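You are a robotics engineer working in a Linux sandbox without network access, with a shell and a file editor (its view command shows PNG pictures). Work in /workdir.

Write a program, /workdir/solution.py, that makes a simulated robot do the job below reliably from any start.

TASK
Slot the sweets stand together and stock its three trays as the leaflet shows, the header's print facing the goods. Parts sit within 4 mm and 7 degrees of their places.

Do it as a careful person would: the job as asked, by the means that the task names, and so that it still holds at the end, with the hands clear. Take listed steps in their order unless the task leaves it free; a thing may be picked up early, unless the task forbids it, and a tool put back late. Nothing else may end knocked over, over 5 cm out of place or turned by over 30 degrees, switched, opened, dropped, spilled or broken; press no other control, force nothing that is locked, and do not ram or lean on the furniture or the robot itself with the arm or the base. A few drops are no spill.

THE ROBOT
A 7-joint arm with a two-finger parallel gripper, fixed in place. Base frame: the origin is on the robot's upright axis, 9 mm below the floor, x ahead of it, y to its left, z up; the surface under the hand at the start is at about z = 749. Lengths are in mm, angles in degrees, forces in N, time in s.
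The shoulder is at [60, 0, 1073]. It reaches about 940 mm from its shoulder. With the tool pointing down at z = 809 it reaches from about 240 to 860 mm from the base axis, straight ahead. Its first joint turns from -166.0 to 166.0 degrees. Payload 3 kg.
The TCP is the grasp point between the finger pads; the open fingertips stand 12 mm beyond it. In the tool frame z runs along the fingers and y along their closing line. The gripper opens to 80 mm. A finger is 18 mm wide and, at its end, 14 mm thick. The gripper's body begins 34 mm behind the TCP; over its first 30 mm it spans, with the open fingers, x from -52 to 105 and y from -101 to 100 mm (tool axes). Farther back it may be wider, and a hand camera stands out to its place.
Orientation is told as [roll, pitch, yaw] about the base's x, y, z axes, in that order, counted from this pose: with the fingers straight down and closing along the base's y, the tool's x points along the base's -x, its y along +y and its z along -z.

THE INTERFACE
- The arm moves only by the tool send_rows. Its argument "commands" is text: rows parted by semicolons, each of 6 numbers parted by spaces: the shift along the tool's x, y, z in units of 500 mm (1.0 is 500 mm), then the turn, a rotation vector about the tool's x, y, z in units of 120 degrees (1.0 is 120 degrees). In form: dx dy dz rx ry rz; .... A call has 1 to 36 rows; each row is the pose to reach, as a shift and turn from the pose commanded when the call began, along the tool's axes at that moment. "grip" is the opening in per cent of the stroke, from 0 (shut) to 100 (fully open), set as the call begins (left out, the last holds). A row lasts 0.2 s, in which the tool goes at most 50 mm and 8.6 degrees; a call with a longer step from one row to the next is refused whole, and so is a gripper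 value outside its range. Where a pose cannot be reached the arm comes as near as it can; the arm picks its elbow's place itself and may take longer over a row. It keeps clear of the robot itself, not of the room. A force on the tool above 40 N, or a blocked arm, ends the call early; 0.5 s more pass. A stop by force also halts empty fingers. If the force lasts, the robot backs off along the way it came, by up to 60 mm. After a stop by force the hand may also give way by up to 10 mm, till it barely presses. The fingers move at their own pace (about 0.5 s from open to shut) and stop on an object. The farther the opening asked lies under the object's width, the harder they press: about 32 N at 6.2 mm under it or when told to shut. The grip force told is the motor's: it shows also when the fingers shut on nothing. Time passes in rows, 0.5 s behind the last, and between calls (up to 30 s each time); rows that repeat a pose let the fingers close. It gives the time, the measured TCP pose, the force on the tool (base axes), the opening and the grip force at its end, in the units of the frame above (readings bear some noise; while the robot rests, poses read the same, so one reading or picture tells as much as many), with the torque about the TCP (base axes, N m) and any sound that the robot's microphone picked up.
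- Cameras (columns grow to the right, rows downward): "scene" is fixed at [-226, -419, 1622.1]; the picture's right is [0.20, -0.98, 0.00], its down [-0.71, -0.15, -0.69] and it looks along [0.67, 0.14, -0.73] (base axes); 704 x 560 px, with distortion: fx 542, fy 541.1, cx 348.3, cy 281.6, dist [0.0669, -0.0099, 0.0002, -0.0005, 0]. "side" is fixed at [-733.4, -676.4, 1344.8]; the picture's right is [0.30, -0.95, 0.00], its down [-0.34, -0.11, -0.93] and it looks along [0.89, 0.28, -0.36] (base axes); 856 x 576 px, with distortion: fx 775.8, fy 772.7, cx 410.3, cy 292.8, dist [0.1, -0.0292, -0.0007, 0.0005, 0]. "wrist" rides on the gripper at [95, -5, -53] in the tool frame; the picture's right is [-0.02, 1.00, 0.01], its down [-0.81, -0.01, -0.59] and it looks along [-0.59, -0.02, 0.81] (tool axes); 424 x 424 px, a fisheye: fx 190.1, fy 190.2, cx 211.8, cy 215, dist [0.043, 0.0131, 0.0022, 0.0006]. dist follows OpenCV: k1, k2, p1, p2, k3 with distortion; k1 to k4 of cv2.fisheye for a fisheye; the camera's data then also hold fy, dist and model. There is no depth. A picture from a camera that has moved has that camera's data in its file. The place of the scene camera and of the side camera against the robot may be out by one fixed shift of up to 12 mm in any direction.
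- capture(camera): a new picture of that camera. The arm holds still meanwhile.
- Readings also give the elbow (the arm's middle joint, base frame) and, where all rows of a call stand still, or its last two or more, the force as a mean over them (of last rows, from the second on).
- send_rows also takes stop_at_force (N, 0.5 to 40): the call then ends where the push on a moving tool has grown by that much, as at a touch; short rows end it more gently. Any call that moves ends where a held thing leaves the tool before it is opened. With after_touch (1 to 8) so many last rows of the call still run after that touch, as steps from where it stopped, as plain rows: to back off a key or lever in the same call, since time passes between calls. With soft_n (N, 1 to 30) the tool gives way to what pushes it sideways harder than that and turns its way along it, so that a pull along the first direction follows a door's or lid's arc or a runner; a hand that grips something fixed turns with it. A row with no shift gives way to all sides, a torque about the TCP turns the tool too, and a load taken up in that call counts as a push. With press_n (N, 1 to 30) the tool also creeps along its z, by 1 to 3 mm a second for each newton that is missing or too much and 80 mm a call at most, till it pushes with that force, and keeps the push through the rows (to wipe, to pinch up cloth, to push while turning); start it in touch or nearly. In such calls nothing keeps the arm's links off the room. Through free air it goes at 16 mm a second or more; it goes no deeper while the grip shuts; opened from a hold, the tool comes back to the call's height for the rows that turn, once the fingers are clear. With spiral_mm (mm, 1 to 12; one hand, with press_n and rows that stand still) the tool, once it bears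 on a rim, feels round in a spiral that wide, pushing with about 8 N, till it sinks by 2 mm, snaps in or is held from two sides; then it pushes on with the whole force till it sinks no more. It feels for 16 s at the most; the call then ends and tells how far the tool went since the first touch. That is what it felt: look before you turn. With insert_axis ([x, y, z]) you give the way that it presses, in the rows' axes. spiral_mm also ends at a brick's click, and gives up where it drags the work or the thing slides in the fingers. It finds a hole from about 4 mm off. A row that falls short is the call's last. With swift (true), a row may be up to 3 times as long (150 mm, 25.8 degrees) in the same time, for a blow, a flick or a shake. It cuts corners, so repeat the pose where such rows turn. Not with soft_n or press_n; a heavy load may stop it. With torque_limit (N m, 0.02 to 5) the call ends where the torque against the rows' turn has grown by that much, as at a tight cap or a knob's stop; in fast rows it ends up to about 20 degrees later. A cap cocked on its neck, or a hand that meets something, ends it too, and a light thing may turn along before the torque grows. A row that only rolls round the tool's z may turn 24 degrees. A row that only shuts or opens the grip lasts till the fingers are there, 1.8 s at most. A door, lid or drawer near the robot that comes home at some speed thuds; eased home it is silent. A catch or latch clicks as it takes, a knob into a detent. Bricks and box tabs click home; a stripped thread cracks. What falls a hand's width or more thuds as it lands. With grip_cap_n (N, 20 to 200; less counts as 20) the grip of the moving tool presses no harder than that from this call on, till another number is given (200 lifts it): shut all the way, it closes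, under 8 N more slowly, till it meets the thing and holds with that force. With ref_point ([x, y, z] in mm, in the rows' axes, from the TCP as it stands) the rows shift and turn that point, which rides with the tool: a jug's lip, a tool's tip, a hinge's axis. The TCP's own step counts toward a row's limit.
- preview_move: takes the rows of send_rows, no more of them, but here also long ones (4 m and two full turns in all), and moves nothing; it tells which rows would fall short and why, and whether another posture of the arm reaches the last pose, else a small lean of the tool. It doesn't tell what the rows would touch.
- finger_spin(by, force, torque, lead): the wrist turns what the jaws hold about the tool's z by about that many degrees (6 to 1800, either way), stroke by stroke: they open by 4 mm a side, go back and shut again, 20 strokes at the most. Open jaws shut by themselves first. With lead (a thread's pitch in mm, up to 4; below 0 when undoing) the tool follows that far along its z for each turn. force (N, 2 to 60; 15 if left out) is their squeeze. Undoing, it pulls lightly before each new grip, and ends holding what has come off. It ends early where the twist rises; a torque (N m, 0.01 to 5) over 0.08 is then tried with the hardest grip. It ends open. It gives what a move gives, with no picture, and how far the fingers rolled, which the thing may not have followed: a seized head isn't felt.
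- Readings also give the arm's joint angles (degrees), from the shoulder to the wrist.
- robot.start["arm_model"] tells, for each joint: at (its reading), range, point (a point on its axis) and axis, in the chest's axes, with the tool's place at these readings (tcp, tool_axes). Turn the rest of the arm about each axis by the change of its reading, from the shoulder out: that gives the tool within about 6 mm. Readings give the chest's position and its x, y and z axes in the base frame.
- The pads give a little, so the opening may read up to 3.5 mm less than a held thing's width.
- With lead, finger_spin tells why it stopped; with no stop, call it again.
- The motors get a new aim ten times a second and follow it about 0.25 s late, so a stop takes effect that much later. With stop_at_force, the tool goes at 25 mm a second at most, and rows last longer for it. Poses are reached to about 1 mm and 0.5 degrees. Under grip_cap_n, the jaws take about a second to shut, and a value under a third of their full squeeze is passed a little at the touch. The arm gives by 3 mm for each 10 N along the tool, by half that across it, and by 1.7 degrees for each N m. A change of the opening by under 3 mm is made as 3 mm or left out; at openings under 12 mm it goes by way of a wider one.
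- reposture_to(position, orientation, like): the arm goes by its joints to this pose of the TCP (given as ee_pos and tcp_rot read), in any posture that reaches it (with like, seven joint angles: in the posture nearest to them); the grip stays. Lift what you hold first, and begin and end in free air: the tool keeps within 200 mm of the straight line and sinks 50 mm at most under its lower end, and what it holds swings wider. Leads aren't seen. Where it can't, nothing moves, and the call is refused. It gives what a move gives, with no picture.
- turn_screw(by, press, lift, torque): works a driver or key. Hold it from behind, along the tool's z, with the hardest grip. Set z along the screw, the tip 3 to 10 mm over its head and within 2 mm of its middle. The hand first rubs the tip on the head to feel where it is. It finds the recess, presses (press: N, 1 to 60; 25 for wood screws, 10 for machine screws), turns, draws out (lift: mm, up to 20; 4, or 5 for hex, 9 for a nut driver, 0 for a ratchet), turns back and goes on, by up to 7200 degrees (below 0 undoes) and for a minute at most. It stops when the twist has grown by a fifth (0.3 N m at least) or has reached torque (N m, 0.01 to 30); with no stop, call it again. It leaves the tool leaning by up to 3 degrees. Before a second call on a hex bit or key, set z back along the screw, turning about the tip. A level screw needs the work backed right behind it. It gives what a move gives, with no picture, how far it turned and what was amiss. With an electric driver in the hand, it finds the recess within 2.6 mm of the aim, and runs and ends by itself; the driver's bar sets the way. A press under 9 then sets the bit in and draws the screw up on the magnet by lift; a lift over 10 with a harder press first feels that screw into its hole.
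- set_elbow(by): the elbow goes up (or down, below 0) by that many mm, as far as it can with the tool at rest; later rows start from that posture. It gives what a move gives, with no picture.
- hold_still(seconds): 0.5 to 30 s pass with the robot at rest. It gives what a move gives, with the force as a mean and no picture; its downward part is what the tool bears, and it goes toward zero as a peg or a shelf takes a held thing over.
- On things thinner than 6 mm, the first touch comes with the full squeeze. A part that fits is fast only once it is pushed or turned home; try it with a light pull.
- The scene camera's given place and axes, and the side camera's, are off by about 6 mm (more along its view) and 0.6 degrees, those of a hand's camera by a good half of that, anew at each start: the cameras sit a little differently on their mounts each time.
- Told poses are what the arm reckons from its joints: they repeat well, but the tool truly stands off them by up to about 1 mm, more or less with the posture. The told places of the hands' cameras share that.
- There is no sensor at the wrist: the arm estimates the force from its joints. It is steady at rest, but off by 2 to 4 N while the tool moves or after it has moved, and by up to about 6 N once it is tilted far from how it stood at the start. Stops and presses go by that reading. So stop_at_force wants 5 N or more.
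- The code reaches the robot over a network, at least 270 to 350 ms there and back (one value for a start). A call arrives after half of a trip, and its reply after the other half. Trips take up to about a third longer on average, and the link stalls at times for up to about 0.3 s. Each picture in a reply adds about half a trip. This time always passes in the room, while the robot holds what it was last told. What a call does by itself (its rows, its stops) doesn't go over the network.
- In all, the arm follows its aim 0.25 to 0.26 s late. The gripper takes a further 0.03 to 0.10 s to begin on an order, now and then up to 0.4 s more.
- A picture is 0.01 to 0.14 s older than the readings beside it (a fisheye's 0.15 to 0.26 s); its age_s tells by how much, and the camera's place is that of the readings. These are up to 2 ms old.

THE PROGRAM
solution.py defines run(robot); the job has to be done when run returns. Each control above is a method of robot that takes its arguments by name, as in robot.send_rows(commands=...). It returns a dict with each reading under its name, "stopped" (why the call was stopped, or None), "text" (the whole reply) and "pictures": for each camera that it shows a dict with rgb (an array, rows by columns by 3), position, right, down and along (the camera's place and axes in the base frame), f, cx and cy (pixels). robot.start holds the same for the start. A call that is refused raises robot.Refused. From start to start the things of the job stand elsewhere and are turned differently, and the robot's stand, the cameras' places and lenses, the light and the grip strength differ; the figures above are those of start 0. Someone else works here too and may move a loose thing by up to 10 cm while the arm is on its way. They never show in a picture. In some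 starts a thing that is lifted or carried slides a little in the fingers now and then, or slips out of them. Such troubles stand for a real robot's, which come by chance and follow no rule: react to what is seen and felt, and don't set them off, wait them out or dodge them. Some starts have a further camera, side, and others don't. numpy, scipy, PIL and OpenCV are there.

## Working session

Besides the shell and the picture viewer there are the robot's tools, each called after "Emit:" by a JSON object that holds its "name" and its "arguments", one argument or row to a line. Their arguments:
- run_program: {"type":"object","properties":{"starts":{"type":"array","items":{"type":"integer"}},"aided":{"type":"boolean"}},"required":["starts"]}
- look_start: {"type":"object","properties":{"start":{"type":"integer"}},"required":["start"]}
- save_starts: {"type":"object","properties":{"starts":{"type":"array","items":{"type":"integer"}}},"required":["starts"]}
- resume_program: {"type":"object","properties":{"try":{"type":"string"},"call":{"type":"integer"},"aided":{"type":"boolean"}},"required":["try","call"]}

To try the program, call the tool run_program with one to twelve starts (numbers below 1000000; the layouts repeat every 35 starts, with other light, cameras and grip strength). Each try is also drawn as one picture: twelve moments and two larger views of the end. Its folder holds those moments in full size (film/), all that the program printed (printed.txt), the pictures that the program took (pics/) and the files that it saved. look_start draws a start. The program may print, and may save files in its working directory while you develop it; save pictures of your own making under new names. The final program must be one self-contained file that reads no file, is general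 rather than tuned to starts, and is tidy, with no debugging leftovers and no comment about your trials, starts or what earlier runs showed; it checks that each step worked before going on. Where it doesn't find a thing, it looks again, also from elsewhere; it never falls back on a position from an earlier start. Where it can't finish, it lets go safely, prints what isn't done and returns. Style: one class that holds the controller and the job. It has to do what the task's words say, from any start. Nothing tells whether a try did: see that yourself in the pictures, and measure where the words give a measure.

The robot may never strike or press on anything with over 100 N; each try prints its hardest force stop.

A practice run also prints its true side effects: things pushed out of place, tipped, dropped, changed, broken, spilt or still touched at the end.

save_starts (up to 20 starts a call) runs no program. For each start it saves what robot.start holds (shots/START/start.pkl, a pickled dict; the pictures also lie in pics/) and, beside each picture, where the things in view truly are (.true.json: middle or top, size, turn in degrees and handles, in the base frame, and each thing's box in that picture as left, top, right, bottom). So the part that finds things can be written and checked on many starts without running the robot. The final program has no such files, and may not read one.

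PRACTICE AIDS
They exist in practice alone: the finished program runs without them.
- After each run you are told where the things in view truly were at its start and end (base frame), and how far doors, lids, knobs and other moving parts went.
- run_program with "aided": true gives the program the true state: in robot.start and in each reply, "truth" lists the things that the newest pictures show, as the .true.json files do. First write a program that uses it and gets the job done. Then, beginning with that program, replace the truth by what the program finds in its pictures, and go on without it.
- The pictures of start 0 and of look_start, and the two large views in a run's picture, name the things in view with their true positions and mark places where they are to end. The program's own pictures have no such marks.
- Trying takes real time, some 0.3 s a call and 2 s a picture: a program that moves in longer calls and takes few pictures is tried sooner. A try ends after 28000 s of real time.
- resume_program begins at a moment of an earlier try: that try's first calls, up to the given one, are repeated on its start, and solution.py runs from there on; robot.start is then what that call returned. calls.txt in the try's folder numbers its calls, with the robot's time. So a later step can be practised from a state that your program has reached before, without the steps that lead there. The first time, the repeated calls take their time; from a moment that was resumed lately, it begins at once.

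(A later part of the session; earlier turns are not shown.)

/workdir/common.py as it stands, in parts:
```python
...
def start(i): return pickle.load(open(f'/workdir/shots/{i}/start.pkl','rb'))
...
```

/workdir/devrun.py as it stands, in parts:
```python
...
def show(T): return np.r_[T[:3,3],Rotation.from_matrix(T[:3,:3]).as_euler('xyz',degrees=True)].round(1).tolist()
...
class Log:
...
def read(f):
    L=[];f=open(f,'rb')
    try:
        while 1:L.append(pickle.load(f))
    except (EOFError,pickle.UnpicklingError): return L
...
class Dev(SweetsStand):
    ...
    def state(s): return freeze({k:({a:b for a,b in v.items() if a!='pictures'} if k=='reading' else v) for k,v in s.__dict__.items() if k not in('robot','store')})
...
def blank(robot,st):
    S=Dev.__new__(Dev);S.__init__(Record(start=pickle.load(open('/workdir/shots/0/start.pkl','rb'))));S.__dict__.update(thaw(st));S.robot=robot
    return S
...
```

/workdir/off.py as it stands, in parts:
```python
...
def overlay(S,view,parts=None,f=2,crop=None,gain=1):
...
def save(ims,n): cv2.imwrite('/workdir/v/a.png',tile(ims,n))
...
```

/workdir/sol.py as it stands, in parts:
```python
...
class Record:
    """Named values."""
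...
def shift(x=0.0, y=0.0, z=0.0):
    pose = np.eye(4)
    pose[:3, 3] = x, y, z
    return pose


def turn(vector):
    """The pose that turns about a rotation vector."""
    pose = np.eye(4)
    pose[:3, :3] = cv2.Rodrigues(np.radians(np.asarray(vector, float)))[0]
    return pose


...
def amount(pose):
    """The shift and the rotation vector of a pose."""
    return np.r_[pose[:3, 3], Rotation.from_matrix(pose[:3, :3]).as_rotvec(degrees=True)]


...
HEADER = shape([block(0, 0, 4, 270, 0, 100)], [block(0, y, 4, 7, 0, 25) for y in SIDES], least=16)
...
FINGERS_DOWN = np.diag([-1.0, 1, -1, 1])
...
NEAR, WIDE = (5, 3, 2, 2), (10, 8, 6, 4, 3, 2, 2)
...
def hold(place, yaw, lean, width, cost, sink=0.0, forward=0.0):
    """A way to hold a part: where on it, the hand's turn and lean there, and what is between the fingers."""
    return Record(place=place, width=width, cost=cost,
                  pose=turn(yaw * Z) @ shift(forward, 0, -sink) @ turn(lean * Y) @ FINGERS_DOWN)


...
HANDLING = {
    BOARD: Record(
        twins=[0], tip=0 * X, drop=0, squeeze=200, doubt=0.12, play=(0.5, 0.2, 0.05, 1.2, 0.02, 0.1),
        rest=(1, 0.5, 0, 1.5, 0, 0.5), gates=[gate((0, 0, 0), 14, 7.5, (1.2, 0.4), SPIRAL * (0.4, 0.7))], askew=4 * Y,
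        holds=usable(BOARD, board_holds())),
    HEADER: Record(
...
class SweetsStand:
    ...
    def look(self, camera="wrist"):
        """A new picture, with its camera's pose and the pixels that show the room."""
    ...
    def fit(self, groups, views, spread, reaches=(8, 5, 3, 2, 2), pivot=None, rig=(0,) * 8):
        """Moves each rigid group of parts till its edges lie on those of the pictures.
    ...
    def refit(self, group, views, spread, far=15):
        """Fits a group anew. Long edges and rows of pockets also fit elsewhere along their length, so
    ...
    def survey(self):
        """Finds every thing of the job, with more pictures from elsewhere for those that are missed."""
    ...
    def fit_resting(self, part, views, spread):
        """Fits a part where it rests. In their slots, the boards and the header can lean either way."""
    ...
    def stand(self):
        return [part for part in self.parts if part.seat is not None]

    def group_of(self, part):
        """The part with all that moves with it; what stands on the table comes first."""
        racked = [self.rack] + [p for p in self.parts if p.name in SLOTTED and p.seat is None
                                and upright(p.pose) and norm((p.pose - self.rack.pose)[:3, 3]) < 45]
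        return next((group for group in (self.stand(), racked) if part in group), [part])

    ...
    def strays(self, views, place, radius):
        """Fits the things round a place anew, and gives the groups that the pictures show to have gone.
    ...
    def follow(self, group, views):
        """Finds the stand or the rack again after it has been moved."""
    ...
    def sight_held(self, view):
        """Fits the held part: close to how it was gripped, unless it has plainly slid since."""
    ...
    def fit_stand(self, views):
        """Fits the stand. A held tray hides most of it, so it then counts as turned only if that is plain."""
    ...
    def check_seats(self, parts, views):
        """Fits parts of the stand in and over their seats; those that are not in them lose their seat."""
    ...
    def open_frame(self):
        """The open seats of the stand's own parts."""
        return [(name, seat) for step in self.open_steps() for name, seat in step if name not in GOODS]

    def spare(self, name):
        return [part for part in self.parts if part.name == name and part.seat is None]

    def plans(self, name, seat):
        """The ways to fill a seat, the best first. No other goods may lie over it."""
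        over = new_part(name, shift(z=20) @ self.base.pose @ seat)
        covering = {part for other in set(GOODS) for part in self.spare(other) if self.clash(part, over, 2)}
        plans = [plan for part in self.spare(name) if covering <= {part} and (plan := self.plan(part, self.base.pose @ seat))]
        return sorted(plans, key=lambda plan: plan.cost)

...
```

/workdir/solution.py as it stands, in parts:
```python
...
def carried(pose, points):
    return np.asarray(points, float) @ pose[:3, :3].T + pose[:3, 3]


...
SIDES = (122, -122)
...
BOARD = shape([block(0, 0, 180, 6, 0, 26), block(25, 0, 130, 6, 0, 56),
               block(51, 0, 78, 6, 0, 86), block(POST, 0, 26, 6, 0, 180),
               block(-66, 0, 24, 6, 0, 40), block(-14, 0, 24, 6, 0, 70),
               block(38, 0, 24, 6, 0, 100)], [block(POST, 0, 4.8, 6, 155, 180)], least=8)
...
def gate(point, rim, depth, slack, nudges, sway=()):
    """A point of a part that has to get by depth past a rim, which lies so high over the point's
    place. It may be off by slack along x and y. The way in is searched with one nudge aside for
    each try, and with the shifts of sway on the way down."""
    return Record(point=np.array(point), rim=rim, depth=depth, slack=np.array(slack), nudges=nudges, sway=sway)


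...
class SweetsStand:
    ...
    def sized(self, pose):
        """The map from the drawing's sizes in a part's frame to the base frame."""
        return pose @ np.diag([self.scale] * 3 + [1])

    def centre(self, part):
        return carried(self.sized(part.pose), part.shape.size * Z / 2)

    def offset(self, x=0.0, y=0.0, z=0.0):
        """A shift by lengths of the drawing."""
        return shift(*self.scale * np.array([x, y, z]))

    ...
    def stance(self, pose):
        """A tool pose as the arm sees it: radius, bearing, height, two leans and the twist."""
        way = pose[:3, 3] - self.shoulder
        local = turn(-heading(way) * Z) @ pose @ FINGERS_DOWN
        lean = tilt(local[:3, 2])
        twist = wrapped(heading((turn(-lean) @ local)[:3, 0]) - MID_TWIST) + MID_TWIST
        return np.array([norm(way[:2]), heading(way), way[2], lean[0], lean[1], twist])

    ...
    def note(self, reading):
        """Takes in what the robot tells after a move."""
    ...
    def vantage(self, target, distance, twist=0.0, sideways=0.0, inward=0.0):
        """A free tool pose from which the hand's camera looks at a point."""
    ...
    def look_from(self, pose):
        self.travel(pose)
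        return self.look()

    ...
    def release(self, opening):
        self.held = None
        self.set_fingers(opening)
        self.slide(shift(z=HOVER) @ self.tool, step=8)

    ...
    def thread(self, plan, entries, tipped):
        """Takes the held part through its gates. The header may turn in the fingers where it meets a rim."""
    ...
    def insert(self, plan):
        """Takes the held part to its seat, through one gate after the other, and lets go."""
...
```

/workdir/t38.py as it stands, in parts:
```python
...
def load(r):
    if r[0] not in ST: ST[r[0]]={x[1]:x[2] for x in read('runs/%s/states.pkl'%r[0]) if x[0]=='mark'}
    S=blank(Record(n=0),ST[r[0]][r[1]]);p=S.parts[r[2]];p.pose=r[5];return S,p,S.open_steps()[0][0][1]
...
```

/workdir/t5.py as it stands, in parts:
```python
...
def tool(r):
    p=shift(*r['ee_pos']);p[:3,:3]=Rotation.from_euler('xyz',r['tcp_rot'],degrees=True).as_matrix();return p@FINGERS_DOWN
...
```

```bash
cd /workdir && cat > ua.py <<'E'
"""offline state of an unaided run: survey from its pictures, then parts put in their seats"""
from off import *
import json
def lens(d,n,cam='wrist'):
    l=json.load(open('runs/%s/pics/%03d_%s.json'%(d,n,cam)));l['rgb']=cv2.imread('runs/%s/pics/%03d_%s.png'%(d,n,cam))[...,::-1];return l
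def view(S,d,n,width=None):
    l=lens(d,n);S.robot=Record(n=n,capture=lambda camera:{'pictures':{'wrist':l}})
    if width: S.reading=dict(S.reading,width=width)
    return S.look()
def surveyed(d):
    f='/tmp/%s.pkl'%d
    if os.path.exists(f): return blank(None,open(f,'rb').read())
    st=pickle.load(open('shots/%s/start.pkl'%d.split('start')[1],'rb'))
    S=Dev(Record(start=st,n=0));N=iter(sorted(int(f.split('/')[-1].split('_')[0]) for f in glob.glob('runs/'+d+'/pics/*_wrist.png'))[1:])
    S.look_from=lambda p:view(S,d,next(N));S.set_fingers=lambda o:None
    S.survey();del S.look_from,S.set_fingers
    open(f,'wb').write(S.state());return S
def seat(S,k):
    for name,s in S.open_frame()[:k]:
        p=S.spare(name)[0];p.pose,p.seat=S.base.pose@s,s
E
ls shots | tr '\n' ' '
```

```text
0 1 10 105 11 12 13 14 140 15 16 17 18 19 2 20 21 22 23 230 234 24 25 26 27 28 29 3 30 31 32 33 34 35 36 4 5 6 7 70 8 9 
```

Emit:
{"name": "save_starts", "arguments": {
  "starts": [287,291]
}}

```text
shots/287: start.pkl, pics/000_scene.true.json, pics/000_wrist.true.json, pics/000_side.true.json
shots/291: start.pkl, pics/000_scene.true.json, pics/000_wrist.true.json, pics/000_side.true.json
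```

```bash
cd /workdir && cat > t60.py <<'E'
from ua import *
d='069_start287';S=surveyed(d);S.quiet=True;seat(S,5)
V=[view(S,d,n,60) for n in (225,228)];S.fit_stand(V);S.check_seats(S.stand()[1:],V)
print('scale',S.scale,'base',show(S.base.pose))
H=S.spare('header')[0];name,st=S.open_frame()[0]
plan=S.plans(name,st)[0];plan.seat=st;print('plan',plan.cost,show(plan.hold@FINGERS_DOWN))
for n in (232,248,263):
    v=view(S,d,n,22);p0=H.pose;print(n,[g[0].name for g in S.strays([v],H.pose[:3,3],160)],S.fit_resting(H,[v],HANDLING[HEADER].rest),amount(inv(p0)@H.pose).round(1))
ims=[]
v=view(S,d,270,4);S.held,S.grip,S.task=H,inv(plan.hold),plan;H.pose=S.tool@S.grip
for n in (270,273,275,278,281,284):
    v=view(S,d,n,4);S.sight_held(v);S.fit_stand([v]);print(n,amount(inv(S.base.pose@st)@H.pose).round(1),amount(S.grip@plan.hold).round(1))
    if n>275: ims.append(overlay(S,v,[H]+S.stand()[1:3],f=2,crop=(100,0,324,424)))
S.held=None
V=[view(S,d,n,22) for n in (297,300,303)]+[view(S,d,n,80) for n in (308,311,314,317,320,323)]
S.fit_stand(V)
best=[]
for z in (0,12,25):
  for a in (0,5,-5):
    H.pose=S.base.pose@st@shift(z=z)@turn(a*X);best.append((S.fit([[H]],V,(5,)*6,WIDE)[0],H.pose))
q,H.pose=max(best,key=lambda o:o[0]);print(q,amount(inv(S.base.pose@st)@H.pose).round(1))
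ims+=[overlay(S,v,[H],f=2,crop=(100,0,324,424)) for v in V[1:3]]
save(ims,5)
open('s287.pkl','wb').write(S.state())
E
python3 t60.py
```

```text
   sheet 0.89
   print -0.58 -0.49
== surveyed @55 t=0 cpu=45
   sits white tray [1.08 0.98] [0.1 0.4 0. ] [ 0. -0.]
   sits black tray [1.04 0.95] [ 0.1  0.3 -0. ] [0. 0.]
   sits brown tray [1.04 0.94] [-0.  -0.6  0. ] [ 0. -0.]
scale 0.9440022853993145 base [509.7, 202.7, 747.3, 0.0, 0.0, 5.2]
plan 3.848890218428165 [0.0, -28.3, 85.9, 0.0, 0.0, -90.0]
232 [] 0.9913129932611096 [ 2.7 -7.2  0.  -0.  -1.2 -0.1]
248 [] 0.9863048898873348 [ 0.   0.1  0.  -0.   0.   0. ]
263 [] 0.9796847462015174 [-0.2 -1.4  0.  -0.   0.   0. ]
   SLID 270 [0.0, 0.2, -4.4, -0.1, 0.3, 0.0]
270 [-8.3  1.  75.1  2.1 -0.2 -0.1] [ 0.   0.2 -4.4 -0.1  0.3  0. ]
273 [-0.7 -0.7 55.9  1.5  0.2 -0.1] [ 0.   0.2 -4.4 -0.1  0.3  0. ]
275 [-0.2 -2.2 46.8  1.2  0.1  0. ] [ 0.   0.2 -4.4 -0.1  0.3  0. ]
   SLID 278 [0.0, -0.0, -0.5, -0.0, -2.2, 0.0]
278 [-0.3 -3.7 37.6  0.   0.2 -0.1] [ 0.2  0.1 -4.9 -0.1 -1.9  0.1]
   SLID 281 [0.0, -0.0, -0.8, 0.0, -2.2, 0.0]
281 [-0.2 -4.  22.8 -0.5 -0.2 -0.1] [ 0.4  0.1 -5.8 -0.1 -4.1  0.1]
   SLID 284 [-0.0, -0.1, -0.6, 0.1, -2.3, 0.0]
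284 [-0.1 -3.6 22.1 -0.6 -0.4 -0.2] [ 0.6  0.  -6.3 -0.  -6.4  0.1]
0.9604850459643689 [-0.1 -1.4  0.8  0.  -0.  -0.1]
```

View /workdir/v/a.png

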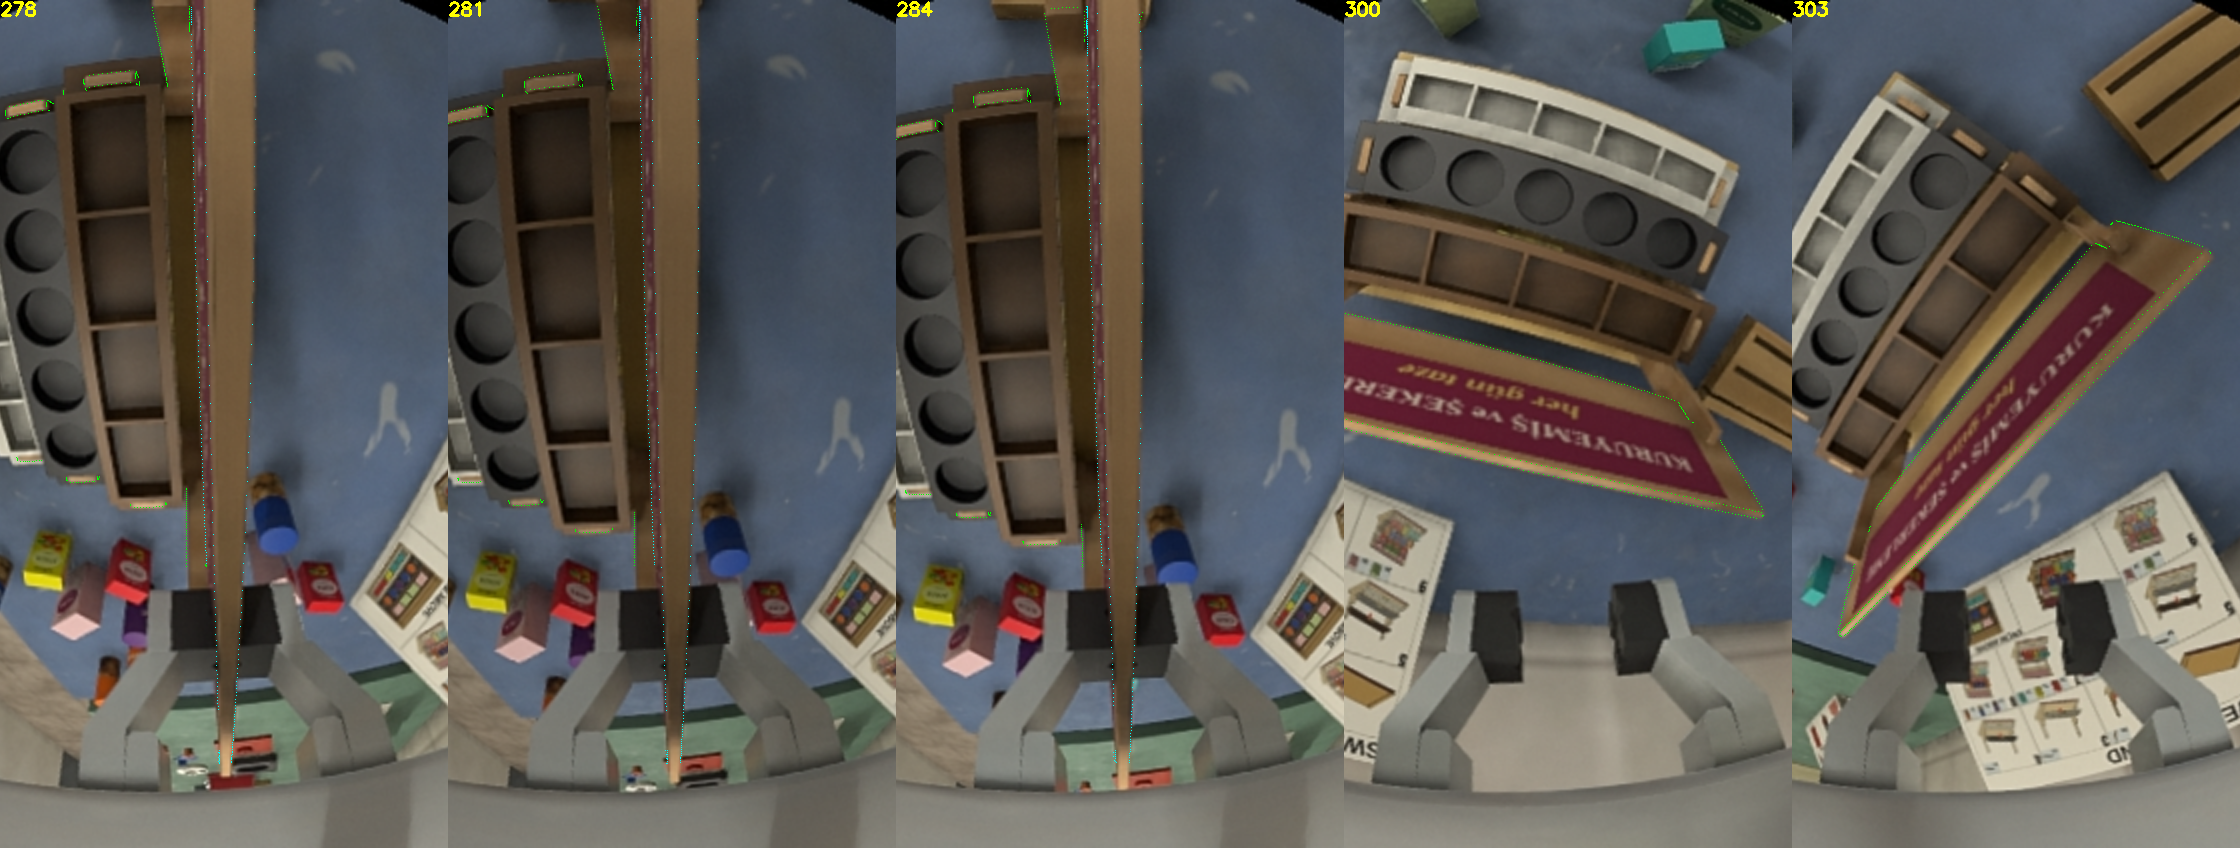

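```bash
cd /workdir && cat > t61.py <<'E'
from ua import *
d='069_start291';S=surveyed(d);S.quiet=True;seat(S,5)
V=[view(S,d,n,60) for n in (242,245)];S.fit_stand(V);S.check_seats(S.stand()[1:],V)
print('scale',S.scale,'base',show(S.base.pose))
for b in S.stand()[1:3]: print(b.name,amount(inv(S.base.pose@b.seat)@b.pose).round(2))
H=S.spare('header')[0];name,st=S.open_frame()[0]
v=view(S,d,249,22);print(S.follow(S.group_of(S.rack),V+[v]));print(S.refit([H],V+[v],HANDLING[HEADER].rest),S.fit_resting(H,[v],HANDLING[HEADER].rest))
plan=S.plans(name,st)[0];plan.seat=st;print('plan',plan.cost,show(plan.hold@FINGERS_DOWN),show(inv(H.pose)@S.tool@FINGERS_DOWN))
ims=[]
v=view(S,d,257,4);S.held,S.grip,S.task=H,inv(plan.hold),plan;H.pose=S.tool@S.grip
for n in (257,260,262):
    v=view(S,d,n,4);S.sight_held(v);S.fit_stand([v]);print(n,amount(inv(S.base.pose@st)@H.pose).round(1),amount(S.grip@plan.hold).round(1))
ims.append(overlay(S,v,[H]+S.stand()[1:3],f=3,crop=(140,0,284,424)))
b=S.plan(H,S.base.pose@st,shift(z=25)@S.base.pose@st);plan.hold=b.hold;print(show(plan.hold@FINGERS_DOWN));S.grip=inv(plan.hold)
for n in (271,274,279,283,287,292,296,300,305,308,312,373):
    v=view(S,d,n,4);S.sight_held(v);S.fit_stand([v]);print(n,amount(inv(S.base.pose@st)@H.pose).round(1),amount(S.grip@plan.hold).round(1),show(S.base.pose))
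    if n in (271,274,373): ims.append(overlay(S,v,[H]+S.stand()[1:3],f=3,crop=(140,0,284,424)))
save(ims,5)
open('s291.pkl','wb').write(S.state())
E
python3 t61.py; sed -n 210,250p runs/069_start291/calls.txt | tr '\n' ';'
```

```text
   sheet 0.92
   print -0.64 0.0
== surveyed @50 t=0 cpu=43
   sits white tray [1.09 0.99] [ 0.3 -0.2  0. ] [ 0. -0.]
   sits black tray [1.04 0.95] [-0.2 -0.2  0. ] [ 0. -0.]
   sits brown tray [1.05 0.95] [-0.   0.3  0. ] [ 0. -0.]
scale 0.9844627889957175 base [405.1, 537.6, 730.8, 0.0, 0.0, 48.6]
side board [-0.41 -0.2   0.   -0.19 -0.    0.02]
side board [ 0.11 -0.12  0.01 -0.34 -0.    0.01]
True
0.9749770792242343 0.9881554782754588
plan 28.29523144089482 [0.0, 88.6, 89.6, 0.0, -12.0, -90.0] [-1.0, 87.7, 151.7, -0.0, -12.6, -90.2]
   SLID 257 [2.3, 0.3, 10.7, 0.1, -0.7, 0.0]
257 [-7.5 -1.4 63.3 -2.1  0.3  0.2] [ 2.3  0.3 10.7  0.1 -0.7  0. ]
260 [-0.5 -0.9 47.9 -1.8  0.4 -0.3] [ 2.3  0.3 10.7  0.1 -0.7  0. ]
262 [ 0.5  1.1 43.5 -2.2 -0.2  0.1] [ 2.3  0.3 10.7  0.1 -0.7  0. ]
[0.0, 29.5, 89.6, 0.0, 0.0, 90.0]
   SLID 271 [0.7, 0.1, -7.8, 0.2, -2.1, 0.0]
271 [ 0.6  6.9 28.4  0.6 -0.6 -0.2] [ 0.7  0.1 -7.8  0.2 -2.1  0. ] [406.7, 535.9, 731.0, 0.0, 0.0, 48.7]
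274 [ 0.5  1.4 26.  -1.8 -0.2 -0.2] [ 0.7  0.1 -7.8  0.2 -2.1  0. ] [407.7, 533.6, 731.1, 0.0, 0.0, 48.4]
279 [ 1.6  0.9 23.4 -1.4 -0.6 -0.2] [ 0.7  0.1 -7.8  0.2 -2.1  0. ] [408.0, 533.5, 731.5, 0.0, 0.0, 48.5]
283 [ 0.1 -0.2 23.4 -1.4 -0.9 -0.3] [ 0.7  0.1 -7.8  0.2 -2.1  0. ] [408.0, 533.5, 731.4, 0.0, 0.0, 48.5]
287 [ 1.3 -1.4 23.5 -1.4 -0.8 -0.3] [ 0.7  0.1 -7.8  0.2 -2.1  0. ] [408.8, 532.6, 731.4, 0.0, 0.0, 48.3]
292 [ 0.6 -0.9 23.5 -1.4 -0.7 -0.3] [ 0.7  0.1 -7.8  0.2 -2.1  0. ] [409.2, 532.9, 731.4, 0.0, 0.0, 48.3]
296 [ 1.5  1.3 24.5 -0.9 -1.  -0.3] [ 0.7  0.1 -7.8  0.2 -2.1  0. ] [409.3, 532.8, 731.3, 0.0, 0.0, 48.3]
300 [ 0.5  1.9 23.7 -0.8 -0.8 -0.2] [ 0.7  0.1 -7.8  0.2 -2.1  0. ] [409.3, 532.7, 731.6, 0.0, 0.0, 48.3]
305 [ 0.8 -2.  24.9  0.2 -0.6 -0.3] [ 0.7  0.1 -7.8  0.2 -2.1  0. ] [410.1, 531.2, 731.3, 0.0, 0.0, 48.3]
308 [ 0.   0.9 25.3 -1.6 -0.3 -0.3] [ 0.7  0.1 -7.8  0.2 -2.1  0. ] [410.4, 531.3, 731.6, 0.0, 0.0, 48.2]
312 [ 1.8  1.  24.4 -0.8 -0.3 -0.2] [ 0.7  0.1 -7.8  0.2 -2.1  0. ] [410.8, 532.2, 732.0, 0.0, 0.0, 48.1]
373 [-0.7 -0.6 25.2 -1.8 -0.1 -0.2] [ 0.7  0.1 -7.8  0.2 -2.1  0. ] [409.0, 532.2, 731.7, 0.0, 0.0, 49.3]
210 492.1 s capture;211 498.0 s send_rows;212 502.6 s send_rows;213 504.0 s send_rows;214 504.3 s capture;215 508.3 s send_rows;216 510.3 s send_rows;217 512.3 s send_rows;218 519.2 s send_rows;219 522.0 s send_rows;220 523.2 s send_rows;221 523.5 s capture;222 525.7 s send_rows;223 527.6 s send_rows;224 527.9 s capture;225 531.2 s send_rows;226 531.5 s capture;227 534.8 s send_rows;228 537.0 s send_rows;229 543.9 s send_rows;230 545.5 s send_rows;231 546.7 s send_rows;232 549.7 s send_rows;233 551.7 s send_rows;234 552.0 s capture;235 559.7 s send_rows;236 561.3 s send_rows;237 561.6 s capture;238 569.3 s send_rows;239 570.8 s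 send_rows;240 572.0 s send_rows;241 572.3 s capture;242 579.9 s send_rows;243 581.3 s send_rows;244 582.5 s send_rows;245 582.8 s capture;246 590.5 s send_rows;247 592.1 s send_rows;248 593.3 s send_rows;249 593.6 s capture;250 601.2 s send_rows;
```

View /workdir/v/a.png

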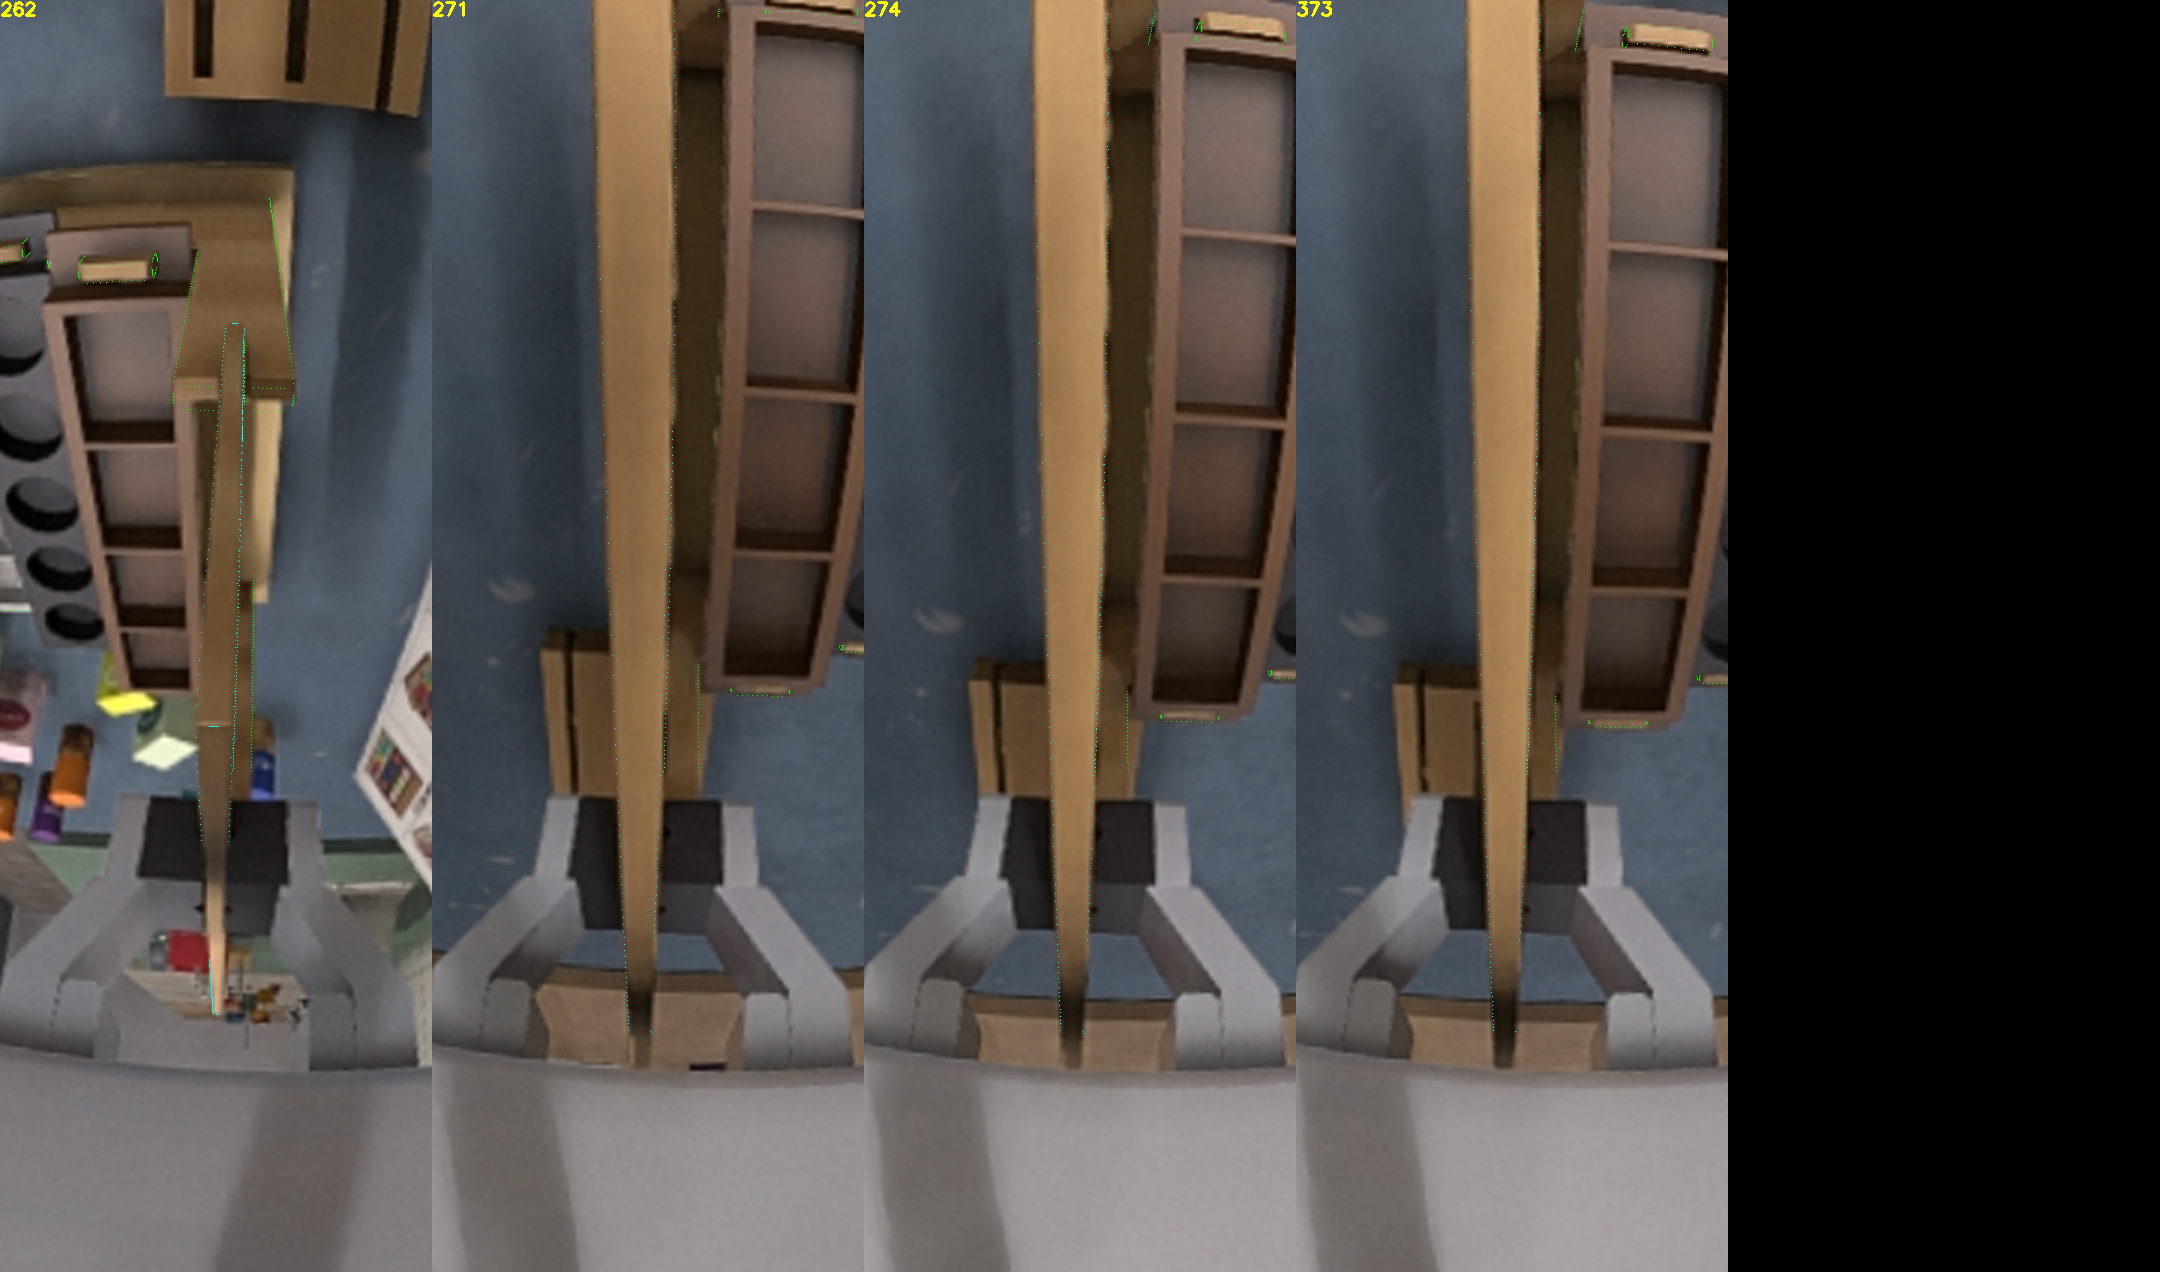

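```bash
cd /workdir && sed -n 232,260p runs/069_start287/calls.txt | tr '\n' ';'; echo; ls runs/069_start287/film; grep -h -A14 "^== header" runs/06[237]_start*/out.txt | grep -E "gate|== header|plan header|SLID|!" | cut -c1-130 | head -150
```

```text
232 573.0 s send_rows;233 573.5 s capture;234 575.7 s send_rows;235 577.6 s send_rows;236 578.1 s capture;237 581.4 s send_rows;238 581.7 s capture;239 584.9 s send_rows;240 585.2 s capture;241 593.1 s send_rows;242 595.0 s send_rows;243 595.4 s capture;244 603.3 s send_rows;245 605.0 s send_rows;246 605.3 s capture;247 608.5 s send_rows;248 610.8 s send_rows;249 617.7 s send_rows;250 619.5 s send_rows;251 620.7 s send_rows;252 623.8 s send_rows;253 625.9 s send_rows;254 628.1 s send_rows;255 630.6 s send_rows;256 632.7 s send_rows;257 634.0 s send_rows;258 634.3 s capture;259 639.0 s send_rows;260 640.3 s send_rows;
00_0s.png
01_50s.png
02_80s.png
03_170s.png
04_215s.png
05_303s.png
06_376s.png
07_522s.png
08_676s.png
09_1030s.png
10_1213s.png
11_1386s.png
== header @228 t=557 cpu=101
   plan header cost 6.8 open 18/10 rise 0.0 [0.0, 58.1, 88.2, 0.0, 0.0, 90.0] [786.0, 61.0, -230.0, -0.0, -0.0, -107.0]
   gate [122   0] [0. 0.] True [ 0.2  0.2 -4.5] 2.4
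   gate [-122    0] [0. 0.] True [-0.3  0.1 -6.3] 1.7
   gate [122  25] [0. 0.] True [-0.1  0.2 -5.3] 1.5
   gate [-122   25] [0. 0.] True [ 0.  -0.3 -5.9] 2.8
== header @260 t=606 cpu=102
   plan header cost 21.0 open 18/10 rise 0.0 [0.0, -59.6, 90.4, 0.0, -20.0, 90.0] [829.0, 25.0, -235.0, 15.0, -14.0, 47.0]
   SLID 270 [0.1, -0.2, 0.3, -0.0, -0.0, -0.1]
   gate [122   0] [0. 0.] True [-0.4  0.4 -4.6] 3.1
   gate [-122    0] [0. 0.] True [ 0.9  0.4 -4.3] 3.9
   gate [122  25] [0. 0.] True [-0.3  0.8 -5.4] 3.1
   gate [-122   25] [0. 0.] True [-0.   0.  -4.8] 3.6
   SLID 283 [-0.0, 0.0, -0.1, 0.1, 0.6, -0.0]
== header @235 t=538 cpu=102
   plan header cost 24.7 open 18/10 rise 0.0 [0.0, 59.5, 90.2, 0.0, -12.0, -90.0] [816.0, 73.0, -245.0, 7.0, -10.0, 37.0]
   SLID 246 [-0.7, 0.5, -2.8, 0.0, -1.3, 0.0]
   gate [122   0] [0. 0.] True [ 0.5 -1.4 -4.8] 1.3
   gate [-122    0] [0. 0.] True [ 0.9 -1.2 -3. ] 3.0
  !255 [0.3, -0.6, -0.5] ['stopped in row 5: F']
   gate [122  25] [0. 0.] False [0.6 1.2 1.4] stop
   SLID 257 [0.5, -0.1, 2.1, 0.0, 1.8, 0.0]
   gate [122  25] [0.  1.2] False [ 0.5  2.7 -0.5] 11.0
   SLID 261 [-0.0, -0.0, -0.0, -0.0, 1.3, 0.0]
   gate [122  25] [ 0.  -1.2] True [ 0.4 -0.7 -3.6] 2.7
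   gate [-122   25] [0. 0.] True [-0.1 -0.5 -4.9] 2.8
   SLID 267 [0.0, 0.0, 0.0, 0.0, 1.2, -0.0]
== header @233 t=555 cpu=98
   plan header cost 8.9 open 18/10 rise 0.0 [0.0, 29.3, 88.8, 0.0, 0.0, -90.0] [792.0, 24.0, -236.0, -1.0, -1.0, 55.0]
   SLID 243 [-0.1, 1.4, -0.0, 0.1, 0.6, 0.1]
   gate [122   0] [0. 0.] True [-0.   0.8 -5. ] -0.6
   gate [-122    0] [0. 0.] True [ 0.4  1.1 -6.5] 1.8
   gate [122  25] [0. 0.] True [-0.1  1.  -5. ] 2.0
   SLID 253 [0.0, 0.2, -1.4, -0.2, 0.2, -0.1]
   gate [-122   25] [0. 0.] False [-2.   1.  -1.5] 13.3
   gate [-122   25] [0.  1.2] True [ 0.7  1.8 -6.1] 4.1
== header @277 t=651 cpu=113
   plan header cost 12.2 open 18/10 rise 0.0 [0.0, 83.1, 84.0, 0.0, 0.0, 90.0] [798.0, 69.0, -250.0, -0.0, -0.0, -99.0]
   SLID 291 [-0.1, 0.4, 1.5, -0.2, -1.4, 0.1]
   gate [122   0] [0. 0.] True [ 0.   0.3 -5. ] 4.7
   gate [-122    0] [0. 0.] True [ 0.3  0.1 -4.9] 4.6
   gate [122  25] [0. 0.] False [ 0.8  0.6 -0.3] 16.2
   gate [122  25] [0.  1.2] False [ 0.4  2.  -0.4] 12.9
   gate [122  25] [ 0.  -1.2] False [ 1.4 -0.2 -1.3] 14.8
   SLID 307 [0.0, -0.0, -0.1, -0.1, -1.6, 0.0]
   gate [122  25] [0.7 0. ] False [ 1.1 -0.1 -1.2] 8.4
   SLID 311 [-0.0, -0.0, 0.2, 0.0, -2.5, 0.0]
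   gate [122  25] [-0.7  0. ] False [-0.   0.6 -1.7] 8.5
   SLID 315 [0.1, -0.1, -0.8, 0.1, -3.4, 0.0]
   plan header cost 12.2 open 18/10 rise 0.0 [0.0, 27.7, 84.0, 0.0, 0.0, 90.0] [591.0, 62.0, -110.0, 2.0, -1.0, 68.0]
== header @220 t=515 cpu=108
   plan header cost 7.2 open 18/10 rise 0.0 [0.0, 57.3, 87.0, 0.0, 0.0, 90.0] [787.0, -16.0, -233.0, 0.0, 0.0, 187.0]
   SLID 231 [-0.5, 0.1, 7.5, 0.1, 4.7, 0.3]
   SLID 234 [-0.0, 0.6, -7.8, 0.1, -4.5, -0.3]
   gate [122   0] [0. 0.] True [-0.1  0.  -4.6] -0.8
   gate [-122    0] [0. 0.] True [-1.5 -1.1 -3.9] 1.5
   gate [122  25] [0. 0.] True [ 0.1  0.5 -3.7] 3.2
   SLID 241 [-0.1, 0.0, 2.5, 0.0, 2.5, 0.1]
   gate [-122   25] [0. 0.] True [-0.7 -0.7 -5.3] 1.7
   SLID 244 [0.0, 0.1, -3.0, 0.1, -1.9, -0.1]
== header @267 t=621 cpu=107
   plan header cost 6.9 open 18/10 rise 0.0 [0.0, -56.8, 86.1, 0.0, 0.0, -90.0] [787.0, 38.0, -239.0, 0.0, -0.0, 107.0]
   SLID 278 [0.1, -0.1, -1.8, -0.1, 1.2, -0.1]
   gate [122   0] [0. 0.] True [ 0.1  0.4 -4.8] 1.8
   gate [-122    0] [0. 0.] True [-0.3  0.2 -3.4] 2.9
   gate [122  25] [0. 0.] True [-0.1  0.2 -3.2] 2.2
   gate [-122   25] [0. 0.] True [-0.1  0.3 -5.9] 2.5
== header @281 t=678 cpu=100
   plan header cost 3.4 open 18/10 rise 0.0 [0.0, -28.1, 85.1, 0.0, 0.0, -90.0] [702.0, 27.0, -247.0, -0.0, -0.0, 49.0]
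   SLID 291 [-0.2, 0.2, 2.5, 0.2, -3.5, -0.1]
   gate [122   0] [0. 0.] True [ 0.2  0.9 -6.4] 2.7
   gate [-122    0] [0. 0.] True [-0.1  0.7 -5.7] 2.8
   gate [122  25] [0. 0.] True [-0.1 -0.2 -3.9] 8.0
  !302 [-4.3, -1.3, 4.0] ['stopped in row 17: F']
   gate [-122   25] [0. 0.] False [0.5 0.2 2.8] stop
   gate [-122   25] [0.  1.2] True [-0.2  0.2 -4.8] 1.7
== header @234 t=579 cpu=98
   plan header cost 3.6 open 18/10 rise 0.0 [0.0, -29.6, 89.9, 0.0, 0.0, -90.0] [696.0, -10.0, -245.0, -0.0, -0.0, 64.0]
   gate [122   0] [0. 0.] True [-0.7 -1.  -3.9] 3.3
   gate [-122    0] [0. 0.] True [-0.4 -0.  -4.7] 6.3
   gate [122  25] [0. 0.] True [-0.4 -0.2 -4.6] 5.3
   SLID 254 [0.1, 0.4, 0.3, 0.0, -2.4, 0.1]
   gate [122  25] [0.  1.2] True [ 0.1  0.4 -4.3] 4.3
   gate [-122   25] [0. 0.] True [-0.4  0.3 -4.7] 3.4
== header @210 t=510 cpu=88
   plan header cost 15.9 open 18/10 rise 0.0 [0.0, 90.0, 91.0, 0.0, 0.0, 90.0] [754.0, 73.0, -231.0, -0.0, -0.0, -124.0]
   gate [122   0] [0. 0.] True [ 0.8  1.3 -4.7] 0.4
   gate [-122    0] [0. 0.] True [ 0.3  0.6 -5.4] 4.4
   gate [122  25] [0. 0.] True [ 0.3  0.4 -5.2] 3.9
   gate [-122   25] [0. 0.] True [-0.2  1.2 -7.2] 3.5
   plan header cost 3.0 open 18/10 rise 0.0 [0.0, 30.0, 91.0, 0.0, 0.0, 90.0] [667.0, 53.0, -102.0, -1.0, -1.0, 45.0]
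== header @235 t=514 cpu=103
   plan header cost 3.5 open 18/10 rise 0.0 [0.0, -28.9, 87.6, 0.0, 0.0, -90.0] [736.0, 26.0, -243.0, -0.0, -0.0, 46.0]
   SLID 246 [-0.1, -0.5, -1.8, -0.1, 0.4, -0.1]
   gate [122   0] [0. 0.] True [ 0.2  0.  -3.6] 1.9
   gate [-122    0] [0. 0.] True [ 0.2  0.5 -5.7] 0.0
   gate [122  25] [0. 0.] True [-0.3  0.2 -5.8] 1.4
   gate [-122   25] [0. 0.] True [ 0.3  1.  -4.8] 1.7
== header @283 t=680 cpu=91
   plan header cost 3.7 open 18/10 rise 0.0 [0.0, -28.6, 86.7, 0.0, 0.0, -90.0] [757.0, 19.0, -239.0, 0.0, 0.0, 61.0]
   SLID 293 [-0.2, 0.9, 1.2, 0.1, 3.6, 0.2]
   SLID 296 [-0.0, 0.0, -0.9, -0.0, -4.2, -0.1]
   gate [122   0] [0. 0.] True [ 0.3 -1.5 -3.8] 1.6
   gate [-122    0] [0. 0.] True [ 0.3 -0.  -5.3] 3.9
   gate [122  25] [0. 0.] True [ 0.1  0.1 -5.1] 4.5
   SLID 303 [0.1, 0.0, -1.2, 0.0, -0.8, 0.0]
   gate [-122   25] [0. 0.] True [-0.   0.5 -4.7] 4.5
   SLID 306 [-0.1, 0.0, 2.7, 0.0, 2.1, 0.0]
   gate [-122   25] [0.  1.2] True [-0.2  1.8 -3.9] 3.1
   SLID 310 [-0.0, -0.0, 0.3, 0.0, 0.7, 0.0]
== header @191 t=458 cpu=94
   plan header cost 3.8 open 18/10 rise 0.0 [0.0, -28.4, 86.1, 0.0, 0.0, -90.0] [753.0, 45.0, -235.0, -0.0, -0.0, 43.0]
   gate [122   0] [0. 0.] True [-0.2 -0.4 -5.5] 0.3
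   SLID 207 [-0.1, -0.1, 1.7, -0.1, -0.3, -0.0]
   gate [-122    0] [0. 0.] True [ 0.3 -0.5 -6.3] 2.2
   gate [122  25] [0. 0.] True [ 0.4 -1.  -5.6] 1.3
   SLID 212 [-0.0, -0.0, 0.5, -0.1, -2.1, 0.0]
   gate [-122   25] [0. 0.] True [-0.1 -1.  -5.6] -1.5
== header @262 t=647 cpu=119
   plan header cost 5.6 open 18/10 rise 0.0 [0.0, 0.0, 91.1, 0.0, 0.0, -90.0] [777.0, 21.0, -239.0, -1.0, -0.0, 38.0]
   SLID 272 [-0.1, 0.8, 1.9, -0.0, 0.2, 0.1]
   gate [122   0] [0. 0.] True [-0.2  0.  -5.3] -1.3
   gate [-122    0] [0. 0.] True [ 1.2  0.7 -6. ] 0.4
   gate [122  25] [0. 0.] True [ 0.7  0.6 -5.2] 0.8
   gate [-122   25] [0. 0.] True [ 0.7  0.  -5.5] 1.3
== header @260 t=608 cpu=104
   plan header cost 23.1 open 18/10 rise 0.0 [0.0, 55.8, 84.7, 0.0, -12.0, -90.0] [823.0, 35.0, -247.0, 8.0, -8.0, 46.0]
   gate [122   0] [0. 0.] True [-0.5  0.4 -4.2] 4.0
   gate [-122    0] [0. 0.] True [ 0.5  0.3 -5.1] 4.5
   SLID 278 [-0.2, 0.1, -1.0, 0.1, 0.4, 0.0]
   gate [122  25] [0. 0.] True [ 0.9  1.1 -4. ] 4.6
   SLID 281 [0.1, -0.0, 0.5, 0.1, 1.3, -0.0]
   gate [-122   25] [0. 0.] True [-0.6 -0.1 -5.2] 4.4
   SLID 284 [-0.1, -0.1, -0.2, -0.1, 1.7, 0.0]
== header @195 t=458 cpu=94
   plan header cost 3.9 open 18/10 rise 0.0 [0.0, -28.2, 85.7, 0.0, 0.0, -90.0] [775.0, 73.0, -240.0, -1.0, -1.0, 63.0]
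   gate [122   0] [0. 0.] True [ 0.6 -0.3 -3.9] 0.2
   gate [-122    0] [0. 0.] True [ 0.3  1.1 -5.3] 1.4
   SLID 212 [-0.1, 0.2, 2.5, 0.0, -2.7, 0.1]
   gate [122  25] [0. 0.] True [-0.2 -0.1 -4.3] 3.9
   gate [-122   25] [0. 0.] True [ 0.   0.5 -5.3] 1.9
== header @335 t=786 cpu=121
   plan header cost 4.3 open 18/10 rise 0.0 [0.0, 28.9, 87.7, 0.0, 0.0, 90.0] [763.0, 49.0, -236.0, -0.0, -0.0, -105.0]
   gate [122   0] [0. 0.] True [-0.9 -0.1 -4.9] 0.9
   gate [-122    0] [0. 0.] True [ 0.3  0.7 -6.3] 2.3
   gate [122  25] [0. 0.] True [ 0.5 -0.6 -4.3] 2.6
   gate [-122   25] [0. 0.] True [ 0.4 -0.  -5.5] 2.5
   plan header cost 3.3 open 18/10 rise 0.0 [0.0, 28.9, 87.7, 0.0, 0.0, 90.0] [599.0, 32.0, -112.0, -0.0, -0.0, 72.0]
== header @209 t=499 cpu=92
   plan header cost 21.1 open 18/10 rise 0.0 [0.0, 55.5, 84.2, 0.0, -12.0, -90.0] [818.0, 55.0, -251.0, 9.0, -7.0, 52.0]
```

```bash
cd /workdir
sed -i 's/^for n in (271,274,279.*/for n in (271,):/' t61.py && python3 t61.py >/dev/null && cat > stub_291.py <<'E'
import sys; sys.path.insert(0,'/workdir')
from devrun import *
def side(S,H,st):
    views=[]
    for y in SIDES:
        target = carried(S.sized(S.base.pose), [20, 0.8 * y, 90])
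        twist = S.stance(shift(*target - S.base.pose[:3, 3]) @ S.base.pose @ FINGERS_DOWN)[5]
        views.append(S.look_from(S.vantage(target, 270, np.clip(twist, -90, 180))))
    views+=[S.look_from(S.vantage(S.centre(H),200,t)) for t in (90,-70)]
    S.fit_stand(views);best=[]
    for z in (0,12,25):
        for a in (0,5,-5):
            H.pose=S.base.pose@st@shift(z=z)@turn(a*X);best.append((S.fit([[H]],views,(5,)*6,WIDE)[0],H.pose))
    q,H.pose=max(best,key=lambda o:o[0]);print('HEADER',q,amount(inv(S.base.pose@st)@H.pose).round(2))
    for b in S.stand()[1:3]: S.fit_resting(b,views,HANDLING[BOARD].play);print(b.name,b.seat[1,3],amount(inv(S.base.pose@b.seat)@b.pose).round(2))
def run(robot):
    S=blank(Log(robot),open('/workdir/s291.pkl','rb').read())
    S.reading=dict(S.reading,**robot.start);S.store=open('states.pkl','wb');S.quiet=False
    S.note(S.robot.hold_still(seconds=0.5));print(S.reading['ft_force'],S.reading['width'],S.reading['finger_force'])
    plan,H=S.task,S.held
    first=Record(**{**plan.__dict__,'hold':S.offset(0,90,91)@turn(-90*Z)@turn(-12*Y)@FINGERS_DOWN})
    entries,tipped=S.entries(first)
    entries[3].nudges=iter(entries[3].gate.nudges[:5])
    try: S.thread(plan,entries,tipped)
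    except Setback as e: print(e)
    print('believed',amount(inv(S.base.pose@plan.seat)@H.pose).round(2),S.reading['ft_force'])
    S.release(plan.opening);print(S.reading['ft_force'])
    side(S,H,plan.seat)
E
cp stub_291.py solution.py
```

```text
(no output)
```

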